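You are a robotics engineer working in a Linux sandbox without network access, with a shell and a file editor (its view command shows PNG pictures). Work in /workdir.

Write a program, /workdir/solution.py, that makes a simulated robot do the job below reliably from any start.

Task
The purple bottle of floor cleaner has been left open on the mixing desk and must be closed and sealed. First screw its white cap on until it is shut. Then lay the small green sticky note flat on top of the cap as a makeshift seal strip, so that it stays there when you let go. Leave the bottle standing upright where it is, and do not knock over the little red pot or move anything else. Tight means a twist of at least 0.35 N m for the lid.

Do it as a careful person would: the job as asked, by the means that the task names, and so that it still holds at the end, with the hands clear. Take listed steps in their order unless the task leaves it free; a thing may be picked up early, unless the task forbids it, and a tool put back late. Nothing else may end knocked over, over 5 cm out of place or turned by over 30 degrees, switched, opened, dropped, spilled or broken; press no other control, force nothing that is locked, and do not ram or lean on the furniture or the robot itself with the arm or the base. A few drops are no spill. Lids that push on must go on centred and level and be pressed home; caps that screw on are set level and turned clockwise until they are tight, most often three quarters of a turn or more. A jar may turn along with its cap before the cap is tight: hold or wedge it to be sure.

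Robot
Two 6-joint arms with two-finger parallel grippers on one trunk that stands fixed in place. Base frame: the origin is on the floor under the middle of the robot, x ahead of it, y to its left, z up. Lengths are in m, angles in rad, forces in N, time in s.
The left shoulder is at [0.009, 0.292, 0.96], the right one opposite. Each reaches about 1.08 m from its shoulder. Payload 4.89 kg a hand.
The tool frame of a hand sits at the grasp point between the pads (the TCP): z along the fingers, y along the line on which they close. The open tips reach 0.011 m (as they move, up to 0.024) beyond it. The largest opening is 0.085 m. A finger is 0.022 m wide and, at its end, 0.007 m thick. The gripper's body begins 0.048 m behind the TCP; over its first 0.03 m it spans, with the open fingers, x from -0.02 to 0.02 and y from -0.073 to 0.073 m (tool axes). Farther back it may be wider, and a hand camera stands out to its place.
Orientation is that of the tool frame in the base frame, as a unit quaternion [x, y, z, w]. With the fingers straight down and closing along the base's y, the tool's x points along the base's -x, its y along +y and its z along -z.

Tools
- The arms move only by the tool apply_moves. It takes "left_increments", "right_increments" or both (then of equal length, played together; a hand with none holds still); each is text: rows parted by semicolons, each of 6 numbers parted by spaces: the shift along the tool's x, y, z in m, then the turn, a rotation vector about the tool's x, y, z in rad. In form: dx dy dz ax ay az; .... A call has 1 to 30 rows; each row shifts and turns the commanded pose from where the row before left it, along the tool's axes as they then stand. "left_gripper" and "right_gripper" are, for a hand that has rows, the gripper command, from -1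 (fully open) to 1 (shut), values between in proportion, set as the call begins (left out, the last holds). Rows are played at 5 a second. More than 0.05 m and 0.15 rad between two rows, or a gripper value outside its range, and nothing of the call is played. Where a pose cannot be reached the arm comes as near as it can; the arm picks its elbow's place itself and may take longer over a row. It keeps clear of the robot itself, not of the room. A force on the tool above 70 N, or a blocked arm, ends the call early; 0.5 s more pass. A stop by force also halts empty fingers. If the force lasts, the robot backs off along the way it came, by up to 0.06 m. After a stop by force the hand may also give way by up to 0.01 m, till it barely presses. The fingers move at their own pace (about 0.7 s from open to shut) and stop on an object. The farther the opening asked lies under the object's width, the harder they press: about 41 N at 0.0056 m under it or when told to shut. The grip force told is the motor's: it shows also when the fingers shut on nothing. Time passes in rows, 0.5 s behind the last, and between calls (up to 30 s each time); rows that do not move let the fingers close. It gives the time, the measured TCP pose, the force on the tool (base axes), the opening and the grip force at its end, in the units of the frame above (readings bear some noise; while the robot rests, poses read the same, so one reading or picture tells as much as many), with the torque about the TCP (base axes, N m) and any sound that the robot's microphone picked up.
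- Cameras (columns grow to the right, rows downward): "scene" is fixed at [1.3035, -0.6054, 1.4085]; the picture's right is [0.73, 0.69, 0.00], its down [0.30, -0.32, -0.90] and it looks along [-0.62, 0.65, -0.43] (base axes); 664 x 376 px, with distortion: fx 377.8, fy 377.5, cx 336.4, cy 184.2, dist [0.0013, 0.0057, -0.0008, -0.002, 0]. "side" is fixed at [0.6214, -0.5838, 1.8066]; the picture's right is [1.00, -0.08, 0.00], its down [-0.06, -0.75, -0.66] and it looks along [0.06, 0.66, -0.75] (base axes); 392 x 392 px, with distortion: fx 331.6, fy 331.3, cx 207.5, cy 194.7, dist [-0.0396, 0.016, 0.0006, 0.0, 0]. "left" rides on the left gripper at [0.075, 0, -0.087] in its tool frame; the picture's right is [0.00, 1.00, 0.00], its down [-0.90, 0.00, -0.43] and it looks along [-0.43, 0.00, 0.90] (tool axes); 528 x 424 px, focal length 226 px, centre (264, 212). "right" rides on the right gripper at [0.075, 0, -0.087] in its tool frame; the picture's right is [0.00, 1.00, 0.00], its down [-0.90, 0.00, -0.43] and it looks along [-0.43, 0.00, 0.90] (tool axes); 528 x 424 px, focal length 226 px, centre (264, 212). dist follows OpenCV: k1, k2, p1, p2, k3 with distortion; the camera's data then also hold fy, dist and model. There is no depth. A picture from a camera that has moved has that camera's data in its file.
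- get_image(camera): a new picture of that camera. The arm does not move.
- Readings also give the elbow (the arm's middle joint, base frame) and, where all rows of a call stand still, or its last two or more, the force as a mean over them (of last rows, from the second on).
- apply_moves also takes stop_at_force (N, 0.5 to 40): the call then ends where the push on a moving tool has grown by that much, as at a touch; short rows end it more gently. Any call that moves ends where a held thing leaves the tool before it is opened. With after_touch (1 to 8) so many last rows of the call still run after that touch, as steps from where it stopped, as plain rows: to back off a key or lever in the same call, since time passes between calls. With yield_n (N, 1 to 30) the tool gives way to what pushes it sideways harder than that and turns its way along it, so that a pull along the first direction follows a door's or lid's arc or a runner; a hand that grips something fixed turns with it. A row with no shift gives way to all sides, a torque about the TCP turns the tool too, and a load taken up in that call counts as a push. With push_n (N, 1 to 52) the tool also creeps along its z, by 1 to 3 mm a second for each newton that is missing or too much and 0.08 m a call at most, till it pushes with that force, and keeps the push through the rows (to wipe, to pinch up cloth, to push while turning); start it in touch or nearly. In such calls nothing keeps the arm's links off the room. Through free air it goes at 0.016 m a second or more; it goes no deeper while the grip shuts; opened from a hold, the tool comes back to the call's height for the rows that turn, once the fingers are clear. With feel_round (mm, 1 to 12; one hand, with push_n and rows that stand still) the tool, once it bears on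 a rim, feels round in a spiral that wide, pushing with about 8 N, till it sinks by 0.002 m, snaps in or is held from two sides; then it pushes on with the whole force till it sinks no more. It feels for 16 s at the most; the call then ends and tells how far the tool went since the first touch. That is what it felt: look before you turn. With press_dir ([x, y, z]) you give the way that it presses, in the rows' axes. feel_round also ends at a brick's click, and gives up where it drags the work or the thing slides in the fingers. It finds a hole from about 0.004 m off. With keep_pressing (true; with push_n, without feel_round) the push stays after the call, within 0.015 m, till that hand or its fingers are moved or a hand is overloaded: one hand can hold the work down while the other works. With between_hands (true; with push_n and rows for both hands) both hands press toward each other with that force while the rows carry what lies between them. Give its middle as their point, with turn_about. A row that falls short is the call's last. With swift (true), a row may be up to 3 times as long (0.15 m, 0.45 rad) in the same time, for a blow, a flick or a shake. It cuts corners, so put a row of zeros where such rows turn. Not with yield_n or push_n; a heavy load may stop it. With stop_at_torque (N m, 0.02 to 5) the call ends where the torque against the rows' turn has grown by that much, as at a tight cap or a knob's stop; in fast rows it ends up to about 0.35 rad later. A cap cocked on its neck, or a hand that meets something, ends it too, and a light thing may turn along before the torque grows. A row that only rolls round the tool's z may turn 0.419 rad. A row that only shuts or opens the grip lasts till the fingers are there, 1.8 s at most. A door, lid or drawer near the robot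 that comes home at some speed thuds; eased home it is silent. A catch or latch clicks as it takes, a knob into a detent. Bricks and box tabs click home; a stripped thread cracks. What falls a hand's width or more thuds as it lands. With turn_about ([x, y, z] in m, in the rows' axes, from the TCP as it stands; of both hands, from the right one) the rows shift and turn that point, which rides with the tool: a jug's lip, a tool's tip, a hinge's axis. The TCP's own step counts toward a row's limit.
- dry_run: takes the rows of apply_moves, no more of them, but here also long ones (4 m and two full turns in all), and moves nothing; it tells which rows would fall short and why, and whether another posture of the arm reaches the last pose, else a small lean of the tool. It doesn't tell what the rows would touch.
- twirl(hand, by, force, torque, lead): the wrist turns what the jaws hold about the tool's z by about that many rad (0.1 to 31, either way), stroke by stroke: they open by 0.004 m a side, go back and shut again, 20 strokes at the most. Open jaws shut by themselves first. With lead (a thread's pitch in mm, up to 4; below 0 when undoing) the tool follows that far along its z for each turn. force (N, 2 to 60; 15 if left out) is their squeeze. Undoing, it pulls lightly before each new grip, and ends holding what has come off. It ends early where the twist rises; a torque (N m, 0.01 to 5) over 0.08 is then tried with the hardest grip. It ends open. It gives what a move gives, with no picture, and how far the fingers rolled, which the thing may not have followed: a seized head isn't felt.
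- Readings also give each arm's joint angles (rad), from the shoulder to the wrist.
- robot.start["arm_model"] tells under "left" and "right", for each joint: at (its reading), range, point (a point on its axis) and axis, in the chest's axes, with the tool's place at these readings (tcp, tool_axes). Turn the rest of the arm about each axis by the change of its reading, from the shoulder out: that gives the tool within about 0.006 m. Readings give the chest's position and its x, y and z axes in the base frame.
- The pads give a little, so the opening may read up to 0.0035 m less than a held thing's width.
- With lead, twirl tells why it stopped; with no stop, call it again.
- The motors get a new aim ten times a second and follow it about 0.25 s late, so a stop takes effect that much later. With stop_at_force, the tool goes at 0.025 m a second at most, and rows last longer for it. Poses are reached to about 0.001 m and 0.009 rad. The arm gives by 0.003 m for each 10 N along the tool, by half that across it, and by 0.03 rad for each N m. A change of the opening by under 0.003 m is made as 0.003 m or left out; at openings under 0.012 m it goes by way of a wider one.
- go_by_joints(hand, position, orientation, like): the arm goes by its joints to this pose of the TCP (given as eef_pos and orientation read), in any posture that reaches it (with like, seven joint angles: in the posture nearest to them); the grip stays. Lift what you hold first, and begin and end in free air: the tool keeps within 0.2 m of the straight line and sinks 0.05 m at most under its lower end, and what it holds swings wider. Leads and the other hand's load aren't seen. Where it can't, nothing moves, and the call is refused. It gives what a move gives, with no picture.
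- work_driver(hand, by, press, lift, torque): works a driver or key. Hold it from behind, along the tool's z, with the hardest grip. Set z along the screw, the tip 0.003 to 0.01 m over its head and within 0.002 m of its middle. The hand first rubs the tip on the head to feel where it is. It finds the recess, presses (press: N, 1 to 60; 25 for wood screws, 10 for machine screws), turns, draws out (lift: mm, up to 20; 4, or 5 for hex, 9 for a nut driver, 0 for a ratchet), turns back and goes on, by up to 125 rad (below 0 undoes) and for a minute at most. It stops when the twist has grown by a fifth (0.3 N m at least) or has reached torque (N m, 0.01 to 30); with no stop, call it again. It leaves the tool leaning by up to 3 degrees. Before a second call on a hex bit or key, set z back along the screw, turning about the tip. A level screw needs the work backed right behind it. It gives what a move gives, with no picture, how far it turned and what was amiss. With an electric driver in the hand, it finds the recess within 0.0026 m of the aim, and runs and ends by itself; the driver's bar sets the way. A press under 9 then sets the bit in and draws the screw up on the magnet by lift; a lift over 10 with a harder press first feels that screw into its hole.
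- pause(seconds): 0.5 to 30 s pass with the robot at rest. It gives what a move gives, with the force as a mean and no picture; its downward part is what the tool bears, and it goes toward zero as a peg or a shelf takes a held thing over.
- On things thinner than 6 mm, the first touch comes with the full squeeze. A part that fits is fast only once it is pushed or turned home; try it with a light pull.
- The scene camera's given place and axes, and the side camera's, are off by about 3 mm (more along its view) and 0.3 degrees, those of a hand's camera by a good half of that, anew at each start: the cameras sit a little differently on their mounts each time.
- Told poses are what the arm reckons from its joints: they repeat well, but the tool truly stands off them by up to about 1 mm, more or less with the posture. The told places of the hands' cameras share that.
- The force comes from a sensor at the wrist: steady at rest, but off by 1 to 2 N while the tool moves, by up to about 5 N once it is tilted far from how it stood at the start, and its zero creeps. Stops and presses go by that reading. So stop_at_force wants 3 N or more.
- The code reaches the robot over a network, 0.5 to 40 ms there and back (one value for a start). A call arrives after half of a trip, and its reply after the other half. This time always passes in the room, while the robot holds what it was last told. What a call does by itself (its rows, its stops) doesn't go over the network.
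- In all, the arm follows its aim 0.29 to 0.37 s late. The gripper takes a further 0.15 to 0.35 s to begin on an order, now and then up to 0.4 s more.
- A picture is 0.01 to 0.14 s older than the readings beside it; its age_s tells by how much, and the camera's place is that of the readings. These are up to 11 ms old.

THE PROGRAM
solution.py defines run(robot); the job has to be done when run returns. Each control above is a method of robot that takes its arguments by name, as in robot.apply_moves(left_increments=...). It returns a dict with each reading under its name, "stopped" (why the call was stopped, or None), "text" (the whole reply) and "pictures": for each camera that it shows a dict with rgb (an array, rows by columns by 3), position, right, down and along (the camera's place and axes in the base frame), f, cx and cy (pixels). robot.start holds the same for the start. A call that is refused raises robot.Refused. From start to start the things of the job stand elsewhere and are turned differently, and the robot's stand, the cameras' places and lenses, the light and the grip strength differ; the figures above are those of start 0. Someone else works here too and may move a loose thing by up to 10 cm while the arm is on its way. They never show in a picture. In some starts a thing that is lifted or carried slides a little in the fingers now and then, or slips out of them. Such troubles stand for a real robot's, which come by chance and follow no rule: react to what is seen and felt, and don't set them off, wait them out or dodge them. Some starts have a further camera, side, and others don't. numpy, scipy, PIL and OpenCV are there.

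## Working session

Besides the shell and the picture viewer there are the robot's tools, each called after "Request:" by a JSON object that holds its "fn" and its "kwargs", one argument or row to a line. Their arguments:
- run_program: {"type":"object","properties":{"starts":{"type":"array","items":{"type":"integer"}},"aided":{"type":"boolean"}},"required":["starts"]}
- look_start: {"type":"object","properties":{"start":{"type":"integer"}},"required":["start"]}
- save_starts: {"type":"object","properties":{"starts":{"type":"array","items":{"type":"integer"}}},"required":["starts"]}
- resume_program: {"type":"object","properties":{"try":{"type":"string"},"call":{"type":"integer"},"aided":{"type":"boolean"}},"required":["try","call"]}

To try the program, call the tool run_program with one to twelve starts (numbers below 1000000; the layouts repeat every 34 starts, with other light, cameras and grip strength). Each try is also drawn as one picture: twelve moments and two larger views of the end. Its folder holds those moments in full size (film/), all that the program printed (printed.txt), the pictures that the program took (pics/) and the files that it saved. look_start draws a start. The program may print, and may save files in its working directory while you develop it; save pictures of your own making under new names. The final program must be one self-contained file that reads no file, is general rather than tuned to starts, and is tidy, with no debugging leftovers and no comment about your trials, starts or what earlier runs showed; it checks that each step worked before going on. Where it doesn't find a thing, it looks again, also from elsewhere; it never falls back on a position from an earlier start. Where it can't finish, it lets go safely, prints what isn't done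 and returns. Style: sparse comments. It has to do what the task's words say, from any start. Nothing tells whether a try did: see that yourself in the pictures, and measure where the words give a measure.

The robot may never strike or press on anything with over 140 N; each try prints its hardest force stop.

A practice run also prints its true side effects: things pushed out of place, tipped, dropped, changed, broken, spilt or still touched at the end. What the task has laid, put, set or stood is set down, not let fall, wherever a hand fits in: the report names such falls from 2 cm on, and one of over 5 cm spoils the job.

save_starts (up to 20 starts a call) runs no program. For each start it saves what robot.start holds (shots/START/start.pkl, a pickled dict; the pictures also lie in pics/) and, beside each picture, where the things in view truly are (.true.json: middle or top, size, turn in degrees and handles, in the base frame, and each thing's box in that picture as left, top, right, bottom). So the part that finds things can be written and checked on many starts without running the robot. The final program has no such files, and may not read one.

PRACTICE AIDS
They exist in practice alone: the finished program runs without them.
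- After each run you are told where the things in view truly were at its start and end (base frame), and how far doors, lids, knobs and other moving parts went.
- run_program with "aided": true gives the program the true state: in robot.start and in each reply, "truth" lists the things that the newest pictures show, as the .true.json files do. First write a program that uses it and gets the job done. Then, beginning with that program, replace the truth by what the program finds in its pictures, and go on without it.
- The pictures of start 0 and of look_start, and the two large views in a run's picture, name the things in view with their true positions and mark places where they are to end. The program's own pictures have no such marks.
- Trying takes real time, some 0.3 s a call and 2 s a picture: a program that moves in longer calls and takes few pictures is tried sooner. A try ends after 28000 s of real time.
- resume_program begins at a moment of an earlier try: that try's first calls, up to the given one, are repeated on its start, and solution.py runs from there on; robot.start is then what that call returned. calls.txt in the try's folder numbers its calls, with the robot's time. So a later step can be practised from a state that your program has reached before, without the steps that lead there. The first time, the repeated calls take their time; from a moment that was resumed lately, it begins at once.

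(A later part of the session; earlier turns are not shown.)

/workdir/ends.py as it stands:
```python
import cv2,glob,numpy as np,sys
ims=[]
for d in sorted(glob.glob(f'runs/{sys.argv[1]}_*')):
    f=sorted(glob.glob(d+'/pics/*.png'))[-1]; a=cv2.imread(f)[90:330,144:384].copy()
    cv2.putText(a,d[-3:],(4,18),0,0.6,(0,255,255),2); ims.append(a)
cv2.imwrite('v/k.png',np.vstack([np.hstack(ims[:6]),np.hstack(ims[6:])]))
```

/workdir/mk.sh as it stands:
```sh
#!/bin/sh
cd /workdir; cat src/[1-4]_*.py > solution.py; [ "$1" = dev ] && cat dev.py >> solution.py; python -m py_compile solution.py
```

View /workdir/v/k.png

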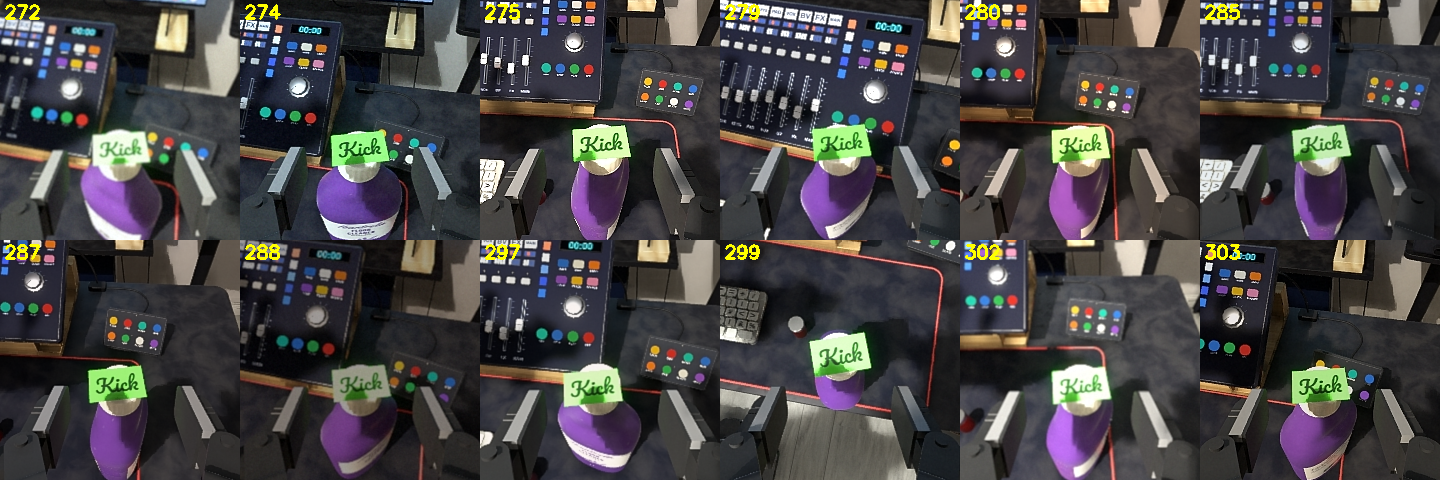

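Request:
{"fn": "run_program", "kwargs": {
  "starts": [273,276,277,278,281,282,283,284,286,289,290,291]
}}

```text
start 273: the program ran to its end; ended at 289 s after 187 calls; force stops 0; side effects: none; picture: runs/063_start273/film.png
truly, at the start (base frame, m): cleaner bottle middle [0.871, 0.058, 0.968], turned 61.0 degrees; sticky note middle [0.7, 0.148, 0.894], turned -45.0 degrees; lid middle [0.926, -0.106, 0.853], turned -45.0 degrees; computer keyboard middle [0.537, 0.329, 0.851], turned -45.0 degrees; desk mat middle [0.597, 0.296, 0.842], turned -45.0 degrees; earplug pot middle [0.7, 0.148, 0.869], turned -45.0 degrees
truly, at the end (base frame, m): cleaner bottle middle [0.87, 0.06, 0.968], turned 60.0 degrees; sticky note middle [0.872, 0.06, 1.096], turned -32.0 degrees; lid middle [0.87, 0.06, 1.084], turned 57.0 degrees; controller stop button middle [0.87, 0.29, 0.956], slid to -0.0 (shut 0.0, open 0.003); controller play button middle [0.89, 0.271, 0.956], slid to -0.0 (shut 0.0, open 0.003); controller rewind button middle [0.85, 0.31, 0.956], slid to -0.0 (shut 0.0, open 0.003); controller record button middle [0.91, 0.251, 0.956], slid to -0.0 (shut 0.0, open 0.003); master fader middle [0.828, 0.344, 0.965], slid to 0.042 (shut 0.0, open 0.085); jog wheel middle [0.919, 0.304, 0.986], turned to 0.0 degrees (shut 0.0, open 270.0); reverb fader middle [0.798, 0.353, 0.956], slid to 0.025 (shut 0.0, open 0.085); earplug pot middle [0.702, 0.147, 0.869], turned -46.0 degrees; backing fader middle [0.785, 0.379, 0.961], slid to 0.0352 (shut 0.0, open 0.085); controller loop button middle [0.929, 0.353, 1.007], slid to -0.0 (shut 0.0, open 0.003); controller click button middle [0.948, 0.333, 1.007], slid to -0.0 (shut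 0.0, open 0.003); controller bounce button middle [0.968, 0.314, 1.007], slid to -0.0 (shut 0.0, open 0.003); master mute button middle [0.878, 0.394, 1.003], slid to -0.0 (shut 0.0, open 0.003)
truly, parts that move: controller stop button slides from 0 (shut) to 3 (open) mm: -0 at the start, -0 to -0 on the way, -0 at the end; controller play button slides from 0 (shut) to 3 (open) mm: -0 at the start, -0 to -0 on the way, -0 at the end; controller rewind button slides from 0 (shut) to 3 (open) mm: -0 at the start, -0 to -0 on the way, -0 at the end; controller record button slides from 0 (shut) to 3 (open) mm: -0 at the start, -0 to -0 on the way, -0 at the end; jog wheel turns from 0 (shut) to 270 (open) degrees: 0 at the start, 0 to 0 on the way, 0 at the end; master fader slides from 0 (shut) to 85 (open) mm: 42.5 at the start, 42 to 42.5 on the way, 42 at the end; reverb fader slides from 0 (shut) to 85 (open) mm: 25.5 at the start, 25 to 25.5 on the way, 25 at the end; backing fader slides from 0 (shut) to 85 (open) mm: 35.7 at the start, 35.2 to 35.7 on the way, 35.2 at the end
The cap is tight and the note lies on it.

start 276: the program ran to its end; ended at 369 s after 234 calls; force stops 0; side effects: none; picture: runs/063_start276/film.png
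truly, at the start (base frame, m): cleaner bottle middle [0.805, 0.083, 0.968], turned -6.0 degrees; sticky note middle [0.7, 0.148, 0.894], turned -45.0 degrees; lid middle [0.926, -0.106, 0.853], turned -45.0 degrees
truly, at the end (base frame, m): cleaner bottle middle [0.803, 0.081, 0.968], turned -24.0 degrees; sticky note middle [0.802, 0.08, 1.096], turned -31.0 degrees; lid middle [0.803, 0.081, 1.084], turned 34.0 degrees; reverb fader middle [0.798, 0.353, 0.956], slid to 0.0248 (shut 0.0, open 0.085); earplug pot middle [0.7, 0.149, 0.869], turned -45.0 degrees; master fader middle [0.828, 0.344, 0.964], slid to 0.0418 (shut 0.0, open 0.085); controller rewind button middle [0.85, 0.31, 0.956], slid to -0.0 (shut 0.0, open 0.003); controller stop button middle [0.87, 0.29, 0.956], slid to -0.0 (shut 0.0, open 0.003); backing fader middle [0.785, 0.379, 0.961], slid to 0.035 (shut 0.0, open 0.085); controller play button middle [0.89, 0.271, 0.956], slid to -0.0 (shut 0.0, open 0.003); vocal fader middle [0.77, 0.402, 0.964], slid to 0.0418 (shut 0.0, open 0.085); controller record button middle [0.91, 0.251, 0.956], slid to -0.0 (shut 0.0, open 0.003); jog wheel middle [0.919, 0.304, 0.986], turned to 0.0 degrees (shut 0.0, open 270.0); pad fader middle [0.748, 0.419, 0.962], slid to 0.0376 (shut 0.0, open 0.085); master mute button middle [0.878, 0.394, 1.003], slid to -0.0 (shut 0.0, open 0.003); keys fader middle [0.724, 0.435, 0.959], slid to 0.0316 (shut 0.0, open 0.085)
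truly, parts that move: reverb fader slides from 0 (shut) to 85 (open) mm: 25.5 at the start, 24.8 to 25.5 on the way, 24.8 at the end; master fader slides from 0 (shut) to 85 (open) mm: 42.5 at the start, 41.8 to 42.5 on the way, 41.8 at the end; controller rewind button slides from 0 (shut) to 3 (open) mm: -0 at the start, -0 to -0 on the way, -0 at the end; controller stop button slides from 0 (shut) to 3 (open) mm: -0 at the start, -0 to -0 on the way, -0 at the end; backing fader slides from 0 (shut) to 85 (open) mm: 35.7 at the start, 35 to 35.7 on the way, 35 at the end; controller play button slides from 0 (shut) to 3 (open) mm: -0 at the start, -0 to -0 on the way, -0 at the end; vocal fader slides from 0 (shut) to 85 (open) mm: 42.5 at the start, 41.8 to 42.5 on the way, 41.8 at the end; controller record button slides from 0 (shut) to 3 (open) mm: -0 at the start, -0 to -0 on the way, -0 at the end
Setback: the right hand stopped in row 6 (right hand): the held thing left the tool; the commanded pose is now the measured one
The cap is tight and the note lies on it.

start 277: the program ran to its end; ended at 305 s after 189 calls; force stops 0; side effects: none; picture: runs/063_start277/film.png
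truly, at the start (base frame, m): cleaner bottle middle [0.897, -0.051, 0.968], turned -115.0 degrees; sticky note middle [0.735, 0.113, 0.894], turned -45.0 degrees; lid middle [0.962, -0.141, 0.853], turned -45.0 degrees; computer keyboard middle [0.572, 0.294, 0.851], turned -45.0 degrees; desk mat middle [0.633, 0.261, 0.842], turned -45.0 degrees
truly, at the end (base frame, m): cleaner bottle middle [0.897, -0.051, 0.968], turned -111.0 degrees; sticky note middle [0.894, -0.052, 1.096], turned -37.0 degrees; lid middle [0.897, -0.051, 1.084], turned 51.0 degrees; earplug pot middle [0.735, 0.114, 0.869], turned -45.0 degrees; controller record button middle [0.945, 0.216, 0.956], slid to -0.0 (shut 0.0, open 0.003); controller play button middle [0.925, 0.236, 0.956], slid to -0.0 (shut 0.0, open 0.003); controller stop button middle [0.905, 0.255, 0.956], slid to -0.0 (shut 0.0, open 0.003); controller rewind button middle [0.885, 0.275, 0.956], slid to -0.0 (shut 0.0, open 0.003); jog wheel middle [0.954, 0.269, 0.986], turned to 0.0 degrees (shut 0.0, open 270.0); master fader middle [0.863, 0.309, 0.965], slid to 0.042 (shut 0.0, open 0.085); reverb fader middle [0.833, 0.318, 0.956], slid to 0.025 (shut 0.0, open 0.085); controller bounce button middle [1.003, 0.279, 1.007], slid to -0.0 (shut 0.0, open 0.003); controller click button middle [0.984, 0.298, 1.007], slid to -0.0 (shut 0.0, open 0.003); controller loop button middle [0.964, 0.318, 1.007], slid to -0.0 (shut 0.0, open 0.003); backing fader middle [0.82, 0.344, 0.961], slid to 0.0352 (shut 0.0, open 0.085); controller undo button middle [1.022, 0.297, 1.023], slid to -0.0 (shut 0.0, open 0.003)
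truly, parts that move: controller record button slides from 0 (shut) to 3 (open) mm: -0 at the start, -0 to -0 on the way, -0 at the end; controller play button slides from 0 (shut) to 3 (open) mm: -0 at the start, -0 to -0 on the way, -0 at the end; controller stop button slides from 0 (shut) to 3 (open) mm: -0 at the start, -0 to -0 on the way, -0 at the end; controller rewind button slides from 0 (shut) to 3 (open) mm: -0 at the start, -0 to -0 on the way, -0 at the end; jog wheel turns from 0 (shut) to 270 (open) degrees: 0 at the start, 0 to 0 on the way, 0 at the end; master fader slides from 0 (shut) to 85 (open) mm: 42.5 at the start, 42 to 42.5 on the way, 42 at the end; reverb fader slides from 0 (shut) to 85 (open) mm: 25.5 at the start, 25 to 25.5 on the way, 25 at the end; controller bounce button slides from 0 (shut) to 3 (open) mm: -0 at the start, -0 to -0 on the way, -0 at the end
The cap is tight and the note lies on it.

start 278: the program ran to its end; ended at 376 s after 233 calls; force stops 0; side effects: none; picture: runs/063_start278/film.png
truly, at the start (base frame, m): cleaner bottle middle [0.689, 0.031, 0.968], turned 127.0 degrees; sticky note middle [0.735, 0.113, 0.894], turned -45.0 degrees; lid middle [0.962, -0.141, 0.853], turned -45.0 degrees
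truly, at the end (base frame, m): cleaner bottle middle [0.688, 0.032, 0.968], turned 131.0 degrees; sticky note middle [0.688, 0.033, 1.096], turned -8.0 degrees; lid middle [0.688, 0.032, 1.084], turned 56.0 degrees; earplug pot middle [0.736, 0.114, 0.869], turned -45.0 degrees; reverb fader middle [0.834, 0.318, 0.956], slid to 0.0249 (shut 0.0, open 0.085); backing fader middle [0.82, 0.343, 0.961], slid to 0.0351 (shut 0.0, open 0.085); desk mat middle [0.633, 0.261, 0.842], turned -45.0 degrees; master fader middle [0.863, 0.308, 0.964], slid to 0.0419 (shut 0.0, open 0.085); vocal fader middle [0.805, 0.367, 0.964], slid to 0.0419 (shut 0.0, open 0.085); pad fader middle [0.783, 0.384, 0.962], slid to 0.0377 (shut 0.0, open 0.085); controller rewind button middle [0.886, 0.275, 0.956], slid to -0.0 (shut 0.0, open 0.003); computer keyboard middle [0.572, 0.294, 0.851], turned -45.0 degrees; keys fader middle [0.76, 0.399, 0.959], slid to 0.0317 (shut 0.0, open 0.085); controller stop button middle [0.905, 0.255, 0.956], slid to -0.0 (shut 0.0, open 0.003); guitar fader middle [0.741, 0.42, 0.96], slid to 0.0334 (shut 0.0, open 0.085); controller play button middle [0.925, 0.235, 0.956], slid to -0.0 (shut 0.0, open 0.003)
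truly, parts that move: reverb fader slides from 0 (shut) to 85 (open) mm: 25.5 at the start, 24.9 to 25.5 on the way, 24.9 at the end; backing fader slides from 0 (shut) to 85 (open) mm: 35.7 at the start, 35.1 to 35.7 on the way, 35.1 at the end; pad fader slides from 0 (shut) to 85 (open) mm: 38.2 at the start, 37.7 to 38.2 on the way, 37.7 at the end; vocal fader slides from 0 (shut) to 85 (open) mm: 42.5 at the start, 41.9 to 42.5 on the way, 41.9 at the end; keys fader slides from 0 (shut) to 85 (open) mm: 32.3 at the start, 31.7 to 32.3 on the way, 31.7 at the end; guitar fader slides from 0 (shut) to 85 (open) mm: 34 at the start, 33.4 to 34 on the way, 33.4 at the end; master fader slides from 0 (shut) to 85 (open) mm: 42.5 at the start, 41.9 to 42.5 on the way, 41.9 at the end; controller rewind button slides from 0 (shut) to 3 (open) mm: -0 at the start, -0 to -0 on the way, -0 at the end
Setback: the left hand stopped in row 6 (left hand): the force on the tool changed by as much as was asked; the commanded pose now lies on the row's line, as far along as the tool got
The cap is tight and the note lies on it.

start 281: the program ran to its end; ended at 341 s after 206 calls; force stops 0; side effects: none; picture: runs/063_start281/film.png
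truly, at the start (base frame, m): cleaner bottle middle [0.794, 0.025, 0.968], turned 70.0 degrees; sticky note middle [0.735, 0.113, 0.894], turned -45.0 degrees; lid middle [0.962, -0.141, 0.853], turned -45.0 degrees; computer keyboard middle [0.572, 0.293, 0.851], turned -45.0 degrees
truly, at the end (base frame, m): cleaner bottle middle [0.794, 0.024, 0.968], turned 70.0 degrees; sticky note middle [0.795, 0.024, 1.096], turned -35.0 degrees; lid middle [0.794, 0.024, 1.084], turned 53.0 degrees; earplug pot middle [0.735, 0.114, 0.869], turned -45.0 degrees; reverb fader middle [0.834, 0.318, 0.956], slid to 0.025 (shut 0.0, open 0.085); master fader middle [0.863, 0.308, 0.965], slid to 0.042 (shut 0.0, open 0.085); backing fader middle [0.82, 0.343, 0.961], slid to 0.0352 (shut 0.0, open 0.085); controller rewind button middle [0.886, 0.275, 0.956], slid to -0.0 (shut 0.0, open 0.003); controller stop button middle [0.905, 0.255, 0.956], slid to -0.0 (shut 0.0, open 0.003); vocal fader middle [0.805, 0.367, 0.965], slid to 0.042 (shut 0.0, open 0.085); controller play button middle [0.925, 0.235, 0.956], slid to -0.0 (shut 0.0, open 0.003); pad fader middle [0.783, 0.384, 0.962], slid to 0.0377 (shut 0.0, open 0.085); keys fader middle [0.76, 0.399, 0.959], slid to 0.0318 (shut 0.0, open 0.085); controller record button middle [0.945, 0.215, 0.956], slid to -0.0 (shut 0.0, open 0.003); jog wheel middle [0.955, 0.269, 0.986], turned to 0.0 degrees (shut 0.0, open 270.0); desk mat middle [0.633, 0.261, 0.842], turned -45.0 degrees
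truly, parts that move: reverb fader slides from 0 (shut) to 85 (open) mm: 25.5 at the start, 25 to 25.5 on the way, 25 at the end; master fader slides from 0 (shut) to 85 (open) mm: 42.5 at the start, 42 to 42.5 on the way, 42 at the end; controller rewind button slides from 0 (shut) to 3 (open) mm: -0 at the start, -0 to -0 on the way, -0 at the end; backing fader slides from 0 (shut) to 85 (open) mm: 35.7 at the start, 35.2 to 35.7 on the way, 35.2 at the end; controller stop button slides from 0 (shut) to 3 (open) mm: -0 at the start, -0 to -0 on the way, -0 at the end; vocal fader slides from 0 (shut) to 85 (open) mm: 42.5 at the start, 42 to 42.5 on the way, 42 at the end; controller play button slides from 0 (shut) to 3 (open) mm: -0 at the start, -0 to -0 on the way, -0 at the end; pad fader slides from 0 (shut) to 85 (open) mm: 38.2 at the start, 37.7 to 38.2 on the way, 37.7 at the end
The cap is tight and the note lies on it.

start 282: the program ran to its end; ended at 286 s after 194 calls; force stops 0; side effects: none; picture: runs/063_start282/film.png
truly, at the start (base frame, m): cleaner bottle middle [0.847, 0.003, 0.968], turned -58.0 degrees; sticky note middle [0.735, 0.113, 0.894], turned -45.0 degrees; lid middle [0.962, -0.141, 0.853], turned -45.0 degrees; computer keyboard middle [0.572, 0.293, 0.851], turned -45.0 degrees; desk mat middle [0.633, 0.261, 0.842], turned -45.0 degrees; earplug pot middle [0.735, 0.113, 0.869], turned -45.0 degrees
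truly, at the end (base frame, m): cleaner bottle middle [0.849, 0.005, 0.968], turned -53.0 degrees; sticky note middle [0.848, 0.005, 1.096], turned -35.0 degrees; lid middle [0.849, 0.005, 1.084], turned 59.0 degrees; earplug pot middle [0.736, 0.113, 0.869], turned -45.0 degrees; controller rewind button middle [0.886, 0.275, 0.956], slid to -0.0 (shut 0.0, open 0.003); controller stop button middle [0.905, 0.255, 0.956], slid to -0.0 (shut 0.0, open 0.003); master fader middle [0.863, 0.308, 0.965], slid to 0.042 (shut 0.0, open 0.085); controller play button middle [0.925, 0.235, 0.956], slid to -0.0 (shut 0.0, open 0.003); reverb fader middle [0.834, 0.318, 0.956], slid to 0.025 (shut 0.0, open 0.085); controller record button middle [0.945, 0.215, 0.956], slid to -0.0 (shut 0.0, open 0.003); backing fader middle [0.82, 0.343, 0.961], slid to 0.0352 (shut 0.0, open 0.085); jog wheel middle [0.955, 0.269, 0.986], turned to 0.0 degrees (shut 0.0, open 270.0); vocal fader middle [0.805, 0.367, 0.965], slid to 0.042 (shut 0.0, open 0.085); pad fader middle [0.783, 0.384, 0.962], slid to 0.0378 (shut 0.0, open 0.085); master mute button middle [0.913, 0.359, 1.003], slid to -0.0 (shut 0.0, open 0.003); controller loop button middle [0.964, 0.318, 1.007], slid to -0.0 (shut 0.0, open 0.003)
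truly, parts that move: controller rewind button slides from 0 (shut) to 3 (open) mm: -0 at the start, -0 to -0 on the way, -0 at the end; controller stop button slides from 0 (shut) to 3 (open) mm: -0 at the start, -0 to -0 on the way, -0 at the end; controller play button slides from 0 (shut) to 3 (open) mm: -0 at the start, -0 to -0 on the way, -0 at the end; master fader slides from 0 (shut) to 85 (open) mm: 42.5 at the start, 42 to 42.5 on the way, 42 at the end; reverb fader slides from 0 (shut) to 85 (open) mm: 25.5 at the start, 25 to 25.5 on the way, 25 at the end; controller record button slides from 0 (shut) to 3 (open) mm: -0 at the start, -0 to -0 on the way, -0 at the end; backing fader slides from 0 (shut) to 85 (open) mm: 35.7 at the start, 35.2 to 35.7 on the way, 35.2 at the end; jog wheel turns from 0 (shut) to 270 (open) degrees: 0 at the start, 0 to 0 on the way, 0 at the end
The cap is tight and the note lies on it.

start 283: the program ran to its end; ended at 328 s after 205 calls; force stops 0; side effects: none; picture: runs/063_start283/film.png
truly, at the start (base frame, m): cleaner bottle middle [0.721, 0.015, 0.968], turned -71.0 degrees; sticky note middle [0.7, 0.148, 0.894], turned -45.0 degrees; lid middle [0.926, -0.106, 0.853], turned -45.0 degrees
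truly, at the end (base frame, m): cleaner bottle middle [0.72, 0.017, 0.968], turned -68.0 degrees; sticky note middle [0.721, 0.017, 1.096], turned -32.0 degrees; lid middle [0.72, 0.017, 1.083], turned 50.0 degrees; earplug pot middle [0.7, 0.149, 0.869], turned -46.0 degrees; reverb fader middle [0.798, 0.353, 0.956], slid to 0.025 (shut 0.0, open 0.085); master fader middle [0.828, 0.344, 0.965], slid to 0.042 (shut 0.0, open 0.085); backing fader middle [0.785, 0.379, 0.961], slid to 0.0352 (shut 0.0, open 0.085); controller rewind button middle [0.85, 0.31, 0.956], slid to -0.0 (shut 0.0, open 0.003); controller stop button middle [0.87, 0.29, 0.956], slid to -0.0 (shut 0.0, open 0.003); desk mat middle [0.597, 0.297, 0.842], turned -45.0 degrees; vocal fader middle [0.77, 0.402, 0.965], slid to 0.042 (shut 0.0, open 0.085); controller play button middle [0.89, 0.271, 0.956], slid to -0.0 (shut 0.0, open 0.003); pad fader middle [0.748, 0.419, 0.962], slid to 0.0377 (shut 0.0, open 0.085); keys fader middle [0.725, 0.435, 0.959], slid to 0.0318 (shut 0.0, open 0.085); controller record button middle [0.91, 0.251, 0.956], slid to -0.0 (shut 0.0, open 0.003); computer keyboard middle [0.537, 0.329, 0.851], turned -45.0 degrees
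truly, parts that move: reverb fader slides from 0 (shut) to 85 (open) mm: 25.5 at the start, 25 to 25.5 on the way, 25 at the end; master fader slides from 0 (shut) to 85 (open) mm: 42.5 at the start, 42 to 42.5 on the way, 42 at the end; controller rewind button slides from 0 (shut) to 3 (open) mm: -0 at the start, -0 to -0 on the way, -0 at the end; backing fader slides from 0 (shut) to 85 (open) mm: 35.7 at the start, 35.2 to 35.7 on the way, 35.2 at the end; controller stop button slides from 0 (shut) to 3 (open) mm: -0 at the start, -0 to -0 on the way, -0 at the end; vocal fader slides from 0 (shut) to 85 (open) mm: 42.5 at the start, 42 to 42.5 on the way, 42 at the end; controller play button slides from 0 (shut) to 3 (open) mm: -0 at the start, -0 to -0 on the way, -0 at the end; pad fader slides from 0 (shut) to 85 (open) mm: 38.2 at the start, 37.7 to 38.2 on the way, 37.7 at the end
The cap is tight and the note lies on it.

start 284: the program ran to its end; ended at 329 s after 207 calls; force stops 0; side effects: none; picture: runs/063_start284/film.png
truly, at the start (base frame, m): cleaner bottle middle [0.858, -0.054, 0.968], turned -68.0 degrees; sticky note middle [0.735, 0.113, 0.894], turned -45.0 degrees; lid middle [0.962, -0.141, 0.853], turned -45.0 degrees; computer keyboard middle [0.572, 0.294, 0.851], turned -45.0 degrees; desk mat middle [0.633, 0.261, 0.842], turned -45.0 degrees; earplug pot middle [0.735, 0.113, 0.869], turned -45.0 degrees
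truly, at the end (base frame, m): cleaner bottle middle [0.855, -0.051, 0.968], turned -65.0 degrees; sticky note middle [0.851, -0.053, 1.096], turned -38.0 degrees; lid middle [0.855, -0.051, 1.084], turned 53.0 degrees; earplug pot middle [0.734, 0.115, 0.869], turned -45.0 degrees; controller play button middle [0.925, 0.236, 0.956], slid to -0.0 (shut 0.0, open 0.003); controller stop button middle [0.905, 0.255, 0.956], slid to -0.0 (shut 0.0, open 0.003); controller record button middle [0.945, 0.216, 0.956], slid to -0.0 (shut 0.0, open 0.003); controller rewind button middle [0.885, 0.275, 0.956], slid to -0.0 (shut 0.0, open 0.003); master fader middle [0.863, 0.309, 0.965], slid to 0.0419 (shut 0.0, open 0.085); reverb fader middle [0.833, 0.318, 0.956], slid to 0.0249 (shut 0.0, open 0.085); jog wheel middle [0.954, 0.269, 0.986], turned to 0.0 degrees (shut 0.0, open 270.0); backing fader middle [0.82, 0.344, 0.961], slid to 0.0351 (shut 0.0, open 0.085); controller click button middle [0.984, 0.298, 1.007], slid to -0.0 (shut 0.0, open 0.003); vocal fader middle [0.805, 0.367, 0.965], slid to 0.0419 (shut 0.0, open 0.085); controller bounce button middle [1.003, 0.279, 1.007], slid to -0.0 (shut 0.0, open 0.003); controller loop button middle [0.964, 0.318, 1.007], slid to -0.0 (shut 0.0, open 0.003)
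truly, parts that move: controller play button slides from 0 (shut) to 3 (open) mm: -0 at the start, -0 to -0 on the way, -0 at the end; controller stop button slides from 0 (shut) to 3 (open) mm: -0 at the start, -0 to -0 on the way, -0 at the end; controller record button slides from 0 (shut) to 3 (open) mm: -0 at the start, -0 to -0 on the way, -0 at the end; controller rewind button slides from 0 (shut) to 3 (open) mm: -0 at the start, -0 to -0 on the way, -0 at the end; master fader slides from 0 (shut) to 85 (open) mm: 42.5 at the start, 41.9 to 42.5 on the way, 41.9 at the end; reverb fader slides from 0 (shut) to 85 (open) mm: 25.5 at the start, 24.9 to 25.5 on the way, 24.9 at the end; jog wheel turns from 0 (shut) to 270 (open) degrees: 0 at the start, 0 to 0 on the way, 0 at the end; backing fader slides from 0 (shut) to 85 (open) mm: 35.7 at the start, 35.1 to 35.7 on the way, 35.1 at the end
The cap is tight and the note lies on it.

start 286: the program ran to its end; ended at 453 s after 278 calls; force stops 0; side effects: none; picture: runs/063_start286/film.png
truly, at the start (base frame, m): cleaner bottle middle [0.81, 0.151, 0.968], turned -56.0 degrees; sticky note middle [0.735, 0.113, 0.894], turned -45.0 degrees; lid middle [0.962, -0.141, 0.853], turned -45.0 degrees; computer keyboard middle [0.572, 0.293, 0.851], turned -45.0 degrees; overhead fader middle [0.684, 0.478, 0.96], slid to 0.034 (shut 0.0, open 0.085); room fader middle [0.704, 0.46, 0.961], slid to 0.0357 (shut 0.0, open 0.085); tom fader middle [0.667, 0.5, 0.963], slid to 0.0382 (shut 0.0, open 0.085); bass fader middle [0.728, 0.445, 0.965], slid to 0.0425 (shut 0.0, open 0.085); hat fader middle [0.639, 0.512, 0.956], slid to 0.0255 (shut 0.0, open 0.085); guitar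 fader middle [0.742, 0.42, 0.96], slid to 0.034 (shut 0.0, open 0.085); keys fader middle [0.76, 0.4, 0.96], slid to 0.0323 (shut 0.0, open 0.085); snare fader middle [0.628, 0.539, 0.963], slid to 0.0382 (shut 0.0, open 0.085); pad fader middle [0.783, 0.384, 0.963], slid to 0.0382 (shut 0.0, open 0.085); desk mat middle [0.633, 0.261, 0.842], turned -45.0 degrees; kick fader middle [0.607, 0.557, 0.961], slid to 0.0357 (shut 0.0, open 0.085); vocal fader middle [0.805, 0.367, 0.965], slid to 0.0425 (shut 0.0, open 0.085)
truly, at the end (base frame, m): cleaner bottle middle [0.817, 0.151, 0.968], turned -36.0 degrees; sticky note middle [0.815, 0.15, 1.096], turned -27.0 degrees; lid middle [0.817, 0.151, 1.084], turned 84.0 degrees; backing fader middle [0.82, 0.343, 0.961], slid to 0.0348 (shut 0.0, open 0.085); vocal fader middle [0.805, 0.367, 0.964], slid to 0.0416 (shut 0.0, open 0.085); reverb fader middle [0.833, 0.318, 0.956], slid to 0.0246 (shut 0.0, open 0.085); pad fader middle [0.783, 0.384, 0.962], slid to 0.0374 (shut 0.0, open 0.085); keys fader middle [0.76, 0.399, 0.959], slid to 0.0314 (shut 0.0, open 0.085); master fader middle [0.863, 0.308, 0.964], slid to 0.0416 (shut 0.0, open 0.085); guitar fader middle [0.741, 0.42, 0.96], slid to 0.0331 (shut 0.0, open 0.085); controller rewind button middle [0.886, 0.275, 0.956], slid to -0.0 (shut 0.0, open 0.003); vocal mute button middle [0.855, 0.417, 1.003], slid to -0.0 (shut 0.0, open 0.003); bass fader middle [0.727, 0.444, 0.964], slid to 0.0416 (shut 0.0, open 0.085); backing mute button middle [0.874, 0.398, 1.003], slid to -0.0 (shut 0.0, open 0.003); pad mute button middle [0.836, 0.436, 1.003], slid to -0.0 (shut 0.0, open 0.003); reverb mute button middle [0.894, 0.378, 1.003], slid to -0.0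 (shut 0.0, open 0.003)
truly, parts that move: overhead fader slides from 0 (shut) to 85 (open) mm: 34 at the start, 33.2 to 34 on the way, 33.2 at the end; room fader slides from 0 (shut) to 85 (open) mm: 35.7 at the start, 34.9 to 35.7 on the way, 34.9 at the end; tom fader slides from 0 (shut) to 85 (open) mm: 38.2 at the start, 37.4 to 38.2 on the way, 37.4 at the end; bass fader slides from 0 (shut) to 85 (open) mm: 42.5 at the start, 41.6 to 42.5 on the way, 41.6 at the end; hat fader slides from 0 (shut) to 85 (open) mm: 25.5 at the start, 24.7 to 25.5 on the way, 24.7 at the end; guitar fader slides from 0 (shut) to 85 (open) mm: 34 at the start, 33.1 to 34 on the way, 33.1 at the end; keys fader slides from 0 (shut) to 85 (open) mm: 32.3 at the start, 31.4 to 32.3 on the way, 31.4 at the end; snare fader slides from 0 (shut) to 85 (open) mm: 38.2 at the start, 37.4 to 38.2 on the way, 37.4 at the end
Setback: the right hand stopped in row 6 (right hand): the held thing left the tool; the commanded pose is now the measured one
Setback: the right hand stopped in row 6 (right hand): the held thing left the tool; the commanded pose is now the measured one
The cap is tight and the note lies on it.

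start 289: the program ran to its end; ended at 298 s after 194 calls; force stops 0; side effects: none; picture: runs/063_start289/film.png
truly, at the start (base frame, m): cleaner bottle middle [0.839, 0.11, 0.968], turned -34.0 degrees; sticky note middle [0.771, 0.078, 0.894], turned -45.0 degrees; lid middle [0.997, -0.177, 0.853], turned -45.0 degrees
truly, at the end (base frame, m): cleaner bottle middle [0.84, 0.111, 0.968], turned -32.0 degrees; sticky note middle [0.838, 0.111, 1.096], turned -29.0 degrees; lid middle [0.84, 0.111, 1.084], turned 70.0 degrees; vocal fader middle [0.84, 0.331, 0.965], slid to 0.042 (shut 0.0, open 0.085); backing fader middle [0.856, 0.308, 0.961], slid to 0.0352 (shut 0.0, open 0.085); pad fader middle [0.818, 0.348, 0.962], slid to 0.0377 (shut 0.0, open 0.085); reverb fader middle [0.869, 0.282, 0.956], slid to 0.025 (shut 0.0, open 0.085); keys fader middle [0.795, 0.364, 0.959], slid to 0.0318 (shut 0.0, open 0.085); guitar fader middle [0.777, 0.385, 0.96], slid to 0.0335 (shut 0.0, open 0.085); master fader middle [0.899, 0.273, 0.965], slid to 0.042 (shut 0.0, open 0.085); bass fader middle [0.763, 0.409, 0.965], slid to 0.042 (shut 0.0, open 0.085); vocal mute button middle [0.89, 0.381, 1.003], slid to -0.0 (shut 0.0, open 0.003); backing mute button middle [0.91, 0.362, 1.003], slid to -0.0 (shut 0.0, open 0.003); controller rewind button middle [0.921, 0.239, 0.956], slid to -0.0 (shut 0.0, open 0.003); pad mute button middle [0.871, 0.401, 1.003], slid to -0.0 (shut 0.0, open 0.003); reverb mute button middle [0.929, 0.343, 1.003], slid to -0.0 (shut 0.0, open 0.003)
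truly, parts that move: backing fader slides from 0 (shut) to 85 (open) mm: 35.7 at the start, 35.2 to 35.7 on the way, 35.2 at the end; vocal fader slides from 0 (shut) to 85 (open) mm: 42.5 at the start, 42 to 42.5 on the way, 42 at the end; pad fader slides from 0 (shut) to 85 (open) mm: 38.2 at the start, 37.7 to 38.2 on the way, 37.7 at the end; reverb fader slides from 0 (shut) to 85 (open) mm: 25.5 at the start, 25 to 25.5 on the way, 25 at the end; keys fader slides from 0 (shut) to 85 (open) mm: 32.3 at the start, 31.8 to 32.3 on the way, 31.8 at the end; master fader slides from 0 (shut) to 85 (open) mm: 42.5 at the start, 42 to 42.5 on the way, 42 at the end; guitar fader slides from 0 (shut) to 85 (open) mm: 34 at the start, 33.5 to 34 on the way, 33.5 at the end; bass fader slides from 0 (shut) to 85 (open) mm: 42.5 at the start, 42 to 42.5 on the way, 42 at the end
The cap is tight and the note lies on it.

start 290: the program ran to its end; ended at 318 s after 203 calls; force stops 0; side effects: none; picture: runs/063_start290/film.png
truly, at the start (base frame, m): cleaner bottle middle [0.91, 0.067, 0.968], turned 156.0 degrees; sticky note middle [0.806, 0.113, 0.894], turned -45.0 degrees; lid middle [1.032, -0.141, 0.853], turned -45.0 degrees; computer keyboard middle [0.643, 0.293, 0.851], turned -45.0 degrees
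truly, at the end (base frame, m): cleaner bottle middle [0.909, 0.067, 0.968], turned 150.0 degrees; sticky note middle [0.909, 0.067, 1.096], turned -30.0 degrees; lid middle [0.909, 0.067, 1.084], turned 69.0 degrees; reverb fader middle [0.904, 0.318, 0.956], slid to 0.025 (shut 0.0, open 0.085); master fader middle [0.934, 0.308, 0.965], slid to 0.042 (shut 0.0, open 0.085); backing fader middle [0.891, 0.343, 0.961], slid to 0.0352 (shut 0.0, open 0.085); controller rewind button middle [0.956, 0.275, 0.956], slid to -0.0 (shut 0.0, open 0.003); controller stop button middle [0.976, 0.255, 0.956], slid to -0.0 (shut 0.0, open 0.003); vocal fader middle [0.876, 0.367, 0.965], slid to 0.042 (shut 0.0, open 0.085); earplug pot middle [0.807, 0.112, 0.869], turned -45.0 degrees; controller play button middle [0.996, 0.235, 0.956], slid to -0.0 (shut 0.0, open 0.003); pad fader middle [0.854, 0.384, 0.962], slid to 0.0377 (shut 0.0, open 0.085); jog wheel middle [1.025, 0.269, 0.986], turned to 0.0 degrees (shut 0.0, open 270.0); controller record button middle [1.016, 0.215, 0.956], slid to -0.0 (shut 0.0, open 0.003); keys fader middle [0.831, 0.399, 0.959], slid to 0.0318 (shut 0.0, open 0.085); master mute button middle [0.984, 0.359, 1.003], slid to -0.0 (shut 0.0, open 0.003)
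truly, parts that move: reverb fader slides from 0 (shut) to 85 (open) mm: 25.5 at the start, 25 to 25.5 on the way, 25 at the end; backing fader slides from 0 (shut) to 85 (open) mm: 35.7 at the start, 35.2 to 35.7 on the way, 35.2 at the end; master fader slides from 0 (shut) to 85 (open) mm: 42.5 at the start, 42 to 42.5 on the way, 42 at the end; vocal fader slides from 0 (shut) to 85 (open) mm: 42.5 at the start, 42 to 42.5 on the way, 42 at the end; controller rewind button slides from 0 (shut) to 3 (open) mm: -0 at the start, -0 to -0 on the way, -0 at the end; pad fader slides from 0 (shut) to 85 (open) mm: 38.2 at the start, 37.7 to 38.2 on the way, 37.7 at the end; controller stop button slides from 0 (shut) to 3 (open) mm: -0 at the start, -0 to -0 on the way, -0 at the end; keys fader slides from 0 (shut) to 85 (open) mm: 32.3 at the start, 31.8 to 32.3 on the way, 31.8 at the end
The cap is tight and the note lies on it.

start 291: the program ran to its end; ended at 294 s after 189 calls; force stops 0; side effects: none; picture: runs/063_start291/film.png
truly, at the start (base frame, m): cleaner bottle middle [0.858, -0.086, 0.968], turned -123.0 degrees; sticky note middle [0.771, 0.078, 0.894], turned -45.0 degrees; lid middle [0.997, -0.176, 0.853], turned -45.0 degrees
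truly, at the end (base frame, m): cleaner bottle middle [0.86, -0.086, 0.968], turned -121.0 degrees; sticky note middle [0.861, -0.087, 1.096], turned -40.0 degrees; lid middle [0.86, -0.086, 1.084], turned 55.0 degrees; earplug pot middle [0.773, 0.077, 0.869], turned -45.0 degrees; controller stop button middle [0.941, 0.22, 0.956], slid to -0.0 (shut 0.0, open 0.003); controller play button middle [0.96, 0.2, 0.956], slid to -0.0 (shut 0.0, open 0.003); controller rewind button middle [0.921, 0.24, 0.956], slid to -0.0 (shut 0.0, open 0.003); controller record button middle [0.98, 0.18, 0.956], slid to -0.0 (shut 0.0, open 0.003); master fader middle [0.899, 0.273, 0.965], slid to 0.042 (shut 0.0, open 0.085); reverb fader middle [0.869, 0.283, 0.956], slid to 0.025 (shut 0.0, open 0.085); jog wheel middle [0.99, 0.234, 0.986], turned to 0.0 degrees (shut 0.0, open 270.0); backing fader middle [0.856, 0.308, 0.961], slid to 0.0352 (shut 0.0, open 0.085); vocal fader middle [0.84, 0.332, 0.965], slid to 0.042 (shut 0.0, open 0.085); pad fader middle [0.818, 0.349, 0.962], slid to 0.0378 (shut 0.0, open 0.085); controller loop button middle [0.999, 0.283, 1.007], slid to -0.0 (shut 0.0, open 0.003); controller click button middle [1.019, 0.263, 1.007], slid to -0.0 (shut 0.0, open 0.003)
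truly, parts that move: controller stop button slides from 0 (shut) to 3 (open) mm: -0 at the start, -0 to -0 on the way, -0 at the end; controller rewind button slides from 0 (shut) to 3 (open) mm: -0 at the start, -0 to -0 on the way, -0 at the end; controller play button slides from 0 (shut) to 3 (open) mm: -0 at the start, -0 to -0 on the way, -0 at the end; controller record button slides from 0 (shut) to 3 (open) mm: -0 at the start, -0 to -0 on the way, -0 at the end; master fader slides from 0 (shut) to 85 (open) mm: 42.5 at the start, 42 to 42.5 on the way, 42 at the end; reverb fader slides from 0 (shut) to 85 (open) mm: 25.5 at the start, 25 to 25.5 on the way, 25 at the end; backing fader slides from 0 (shut) to 85 (open) mm: 35.7 at the start, 35.2 to 35.7 on the way, 35.2 at the end; jog wheel turns from 0 (shut) to 270 (open) degrees: 0 at the start, 0 to 0 on the way, 0 at the end
The cap is tight and the note lies on it.
```

```bash
cd /workdir; python ends.py 063; cmp solution.py runs/063_start278/solution.py && echo same; awk '/get_image/{printf "%d(%s) ", $1-p, $2; p=$1}' runs/063_start278/calls.txt
```

```text
same
3(4.3) 3(7.9) 4(16.8) 2(18.9) 17(49.4) 2(51.0) 6(59.7) 2(64.1) 7(76.9) 5(87.4) 5(94.8) 11(111.7) 13(131.6) 11(147.6) 12(165.1) 11(181.1) 15(206.2) 12(224.6) 19(259.6) 2(261.6) 6(273.2) 2(275.4) 12(299.6) 2(301.7) 6(313.4) 2(315.6) 6(328.9) 2(330.4) 15(353.7) 2(355.4) 4(358.6) 11(374.5) 
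```

View /workdir/v/k.png

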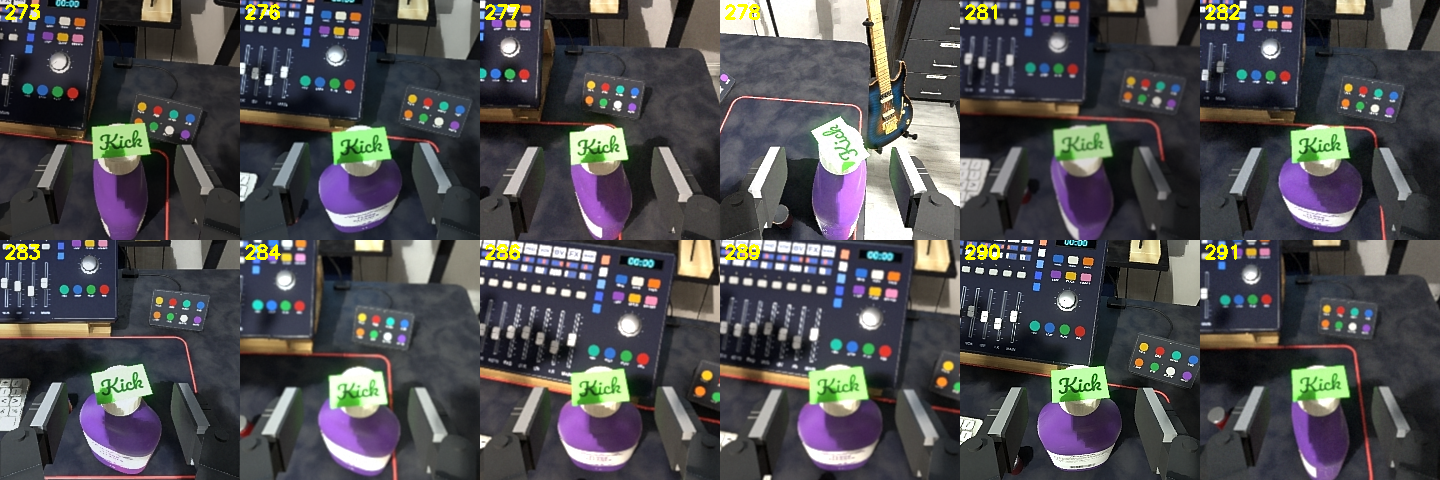

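View /workdir/runs/063_start278/film.png

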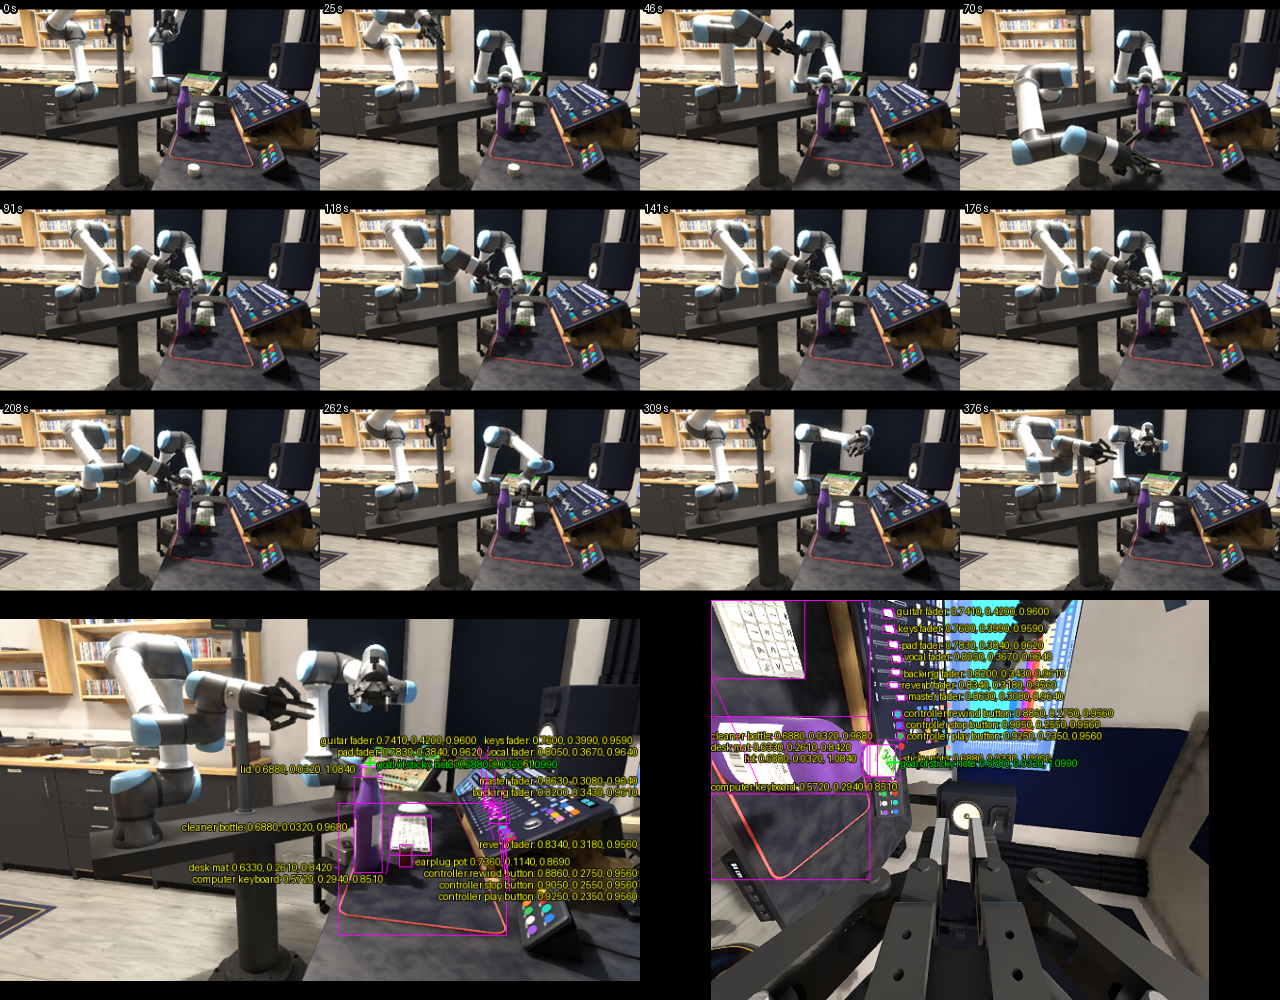

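```bash
cd /workdir && wc -l solution.py && md5sum solution.py && cp solution.py /tmp/sol_before.py && ./mk.sh >/dev/null 2>&1; md5sum solution.py; diff solution.py /tmp/sol_before.py && echo same; grep -n "open(\|truth\|imwrite\|pickle" solution.py
```

```text
1064 solution.py
4244736b52976459300325201a0c595a  solution.py
4244736b52976459300325201a0c595a  solution.py
same
```

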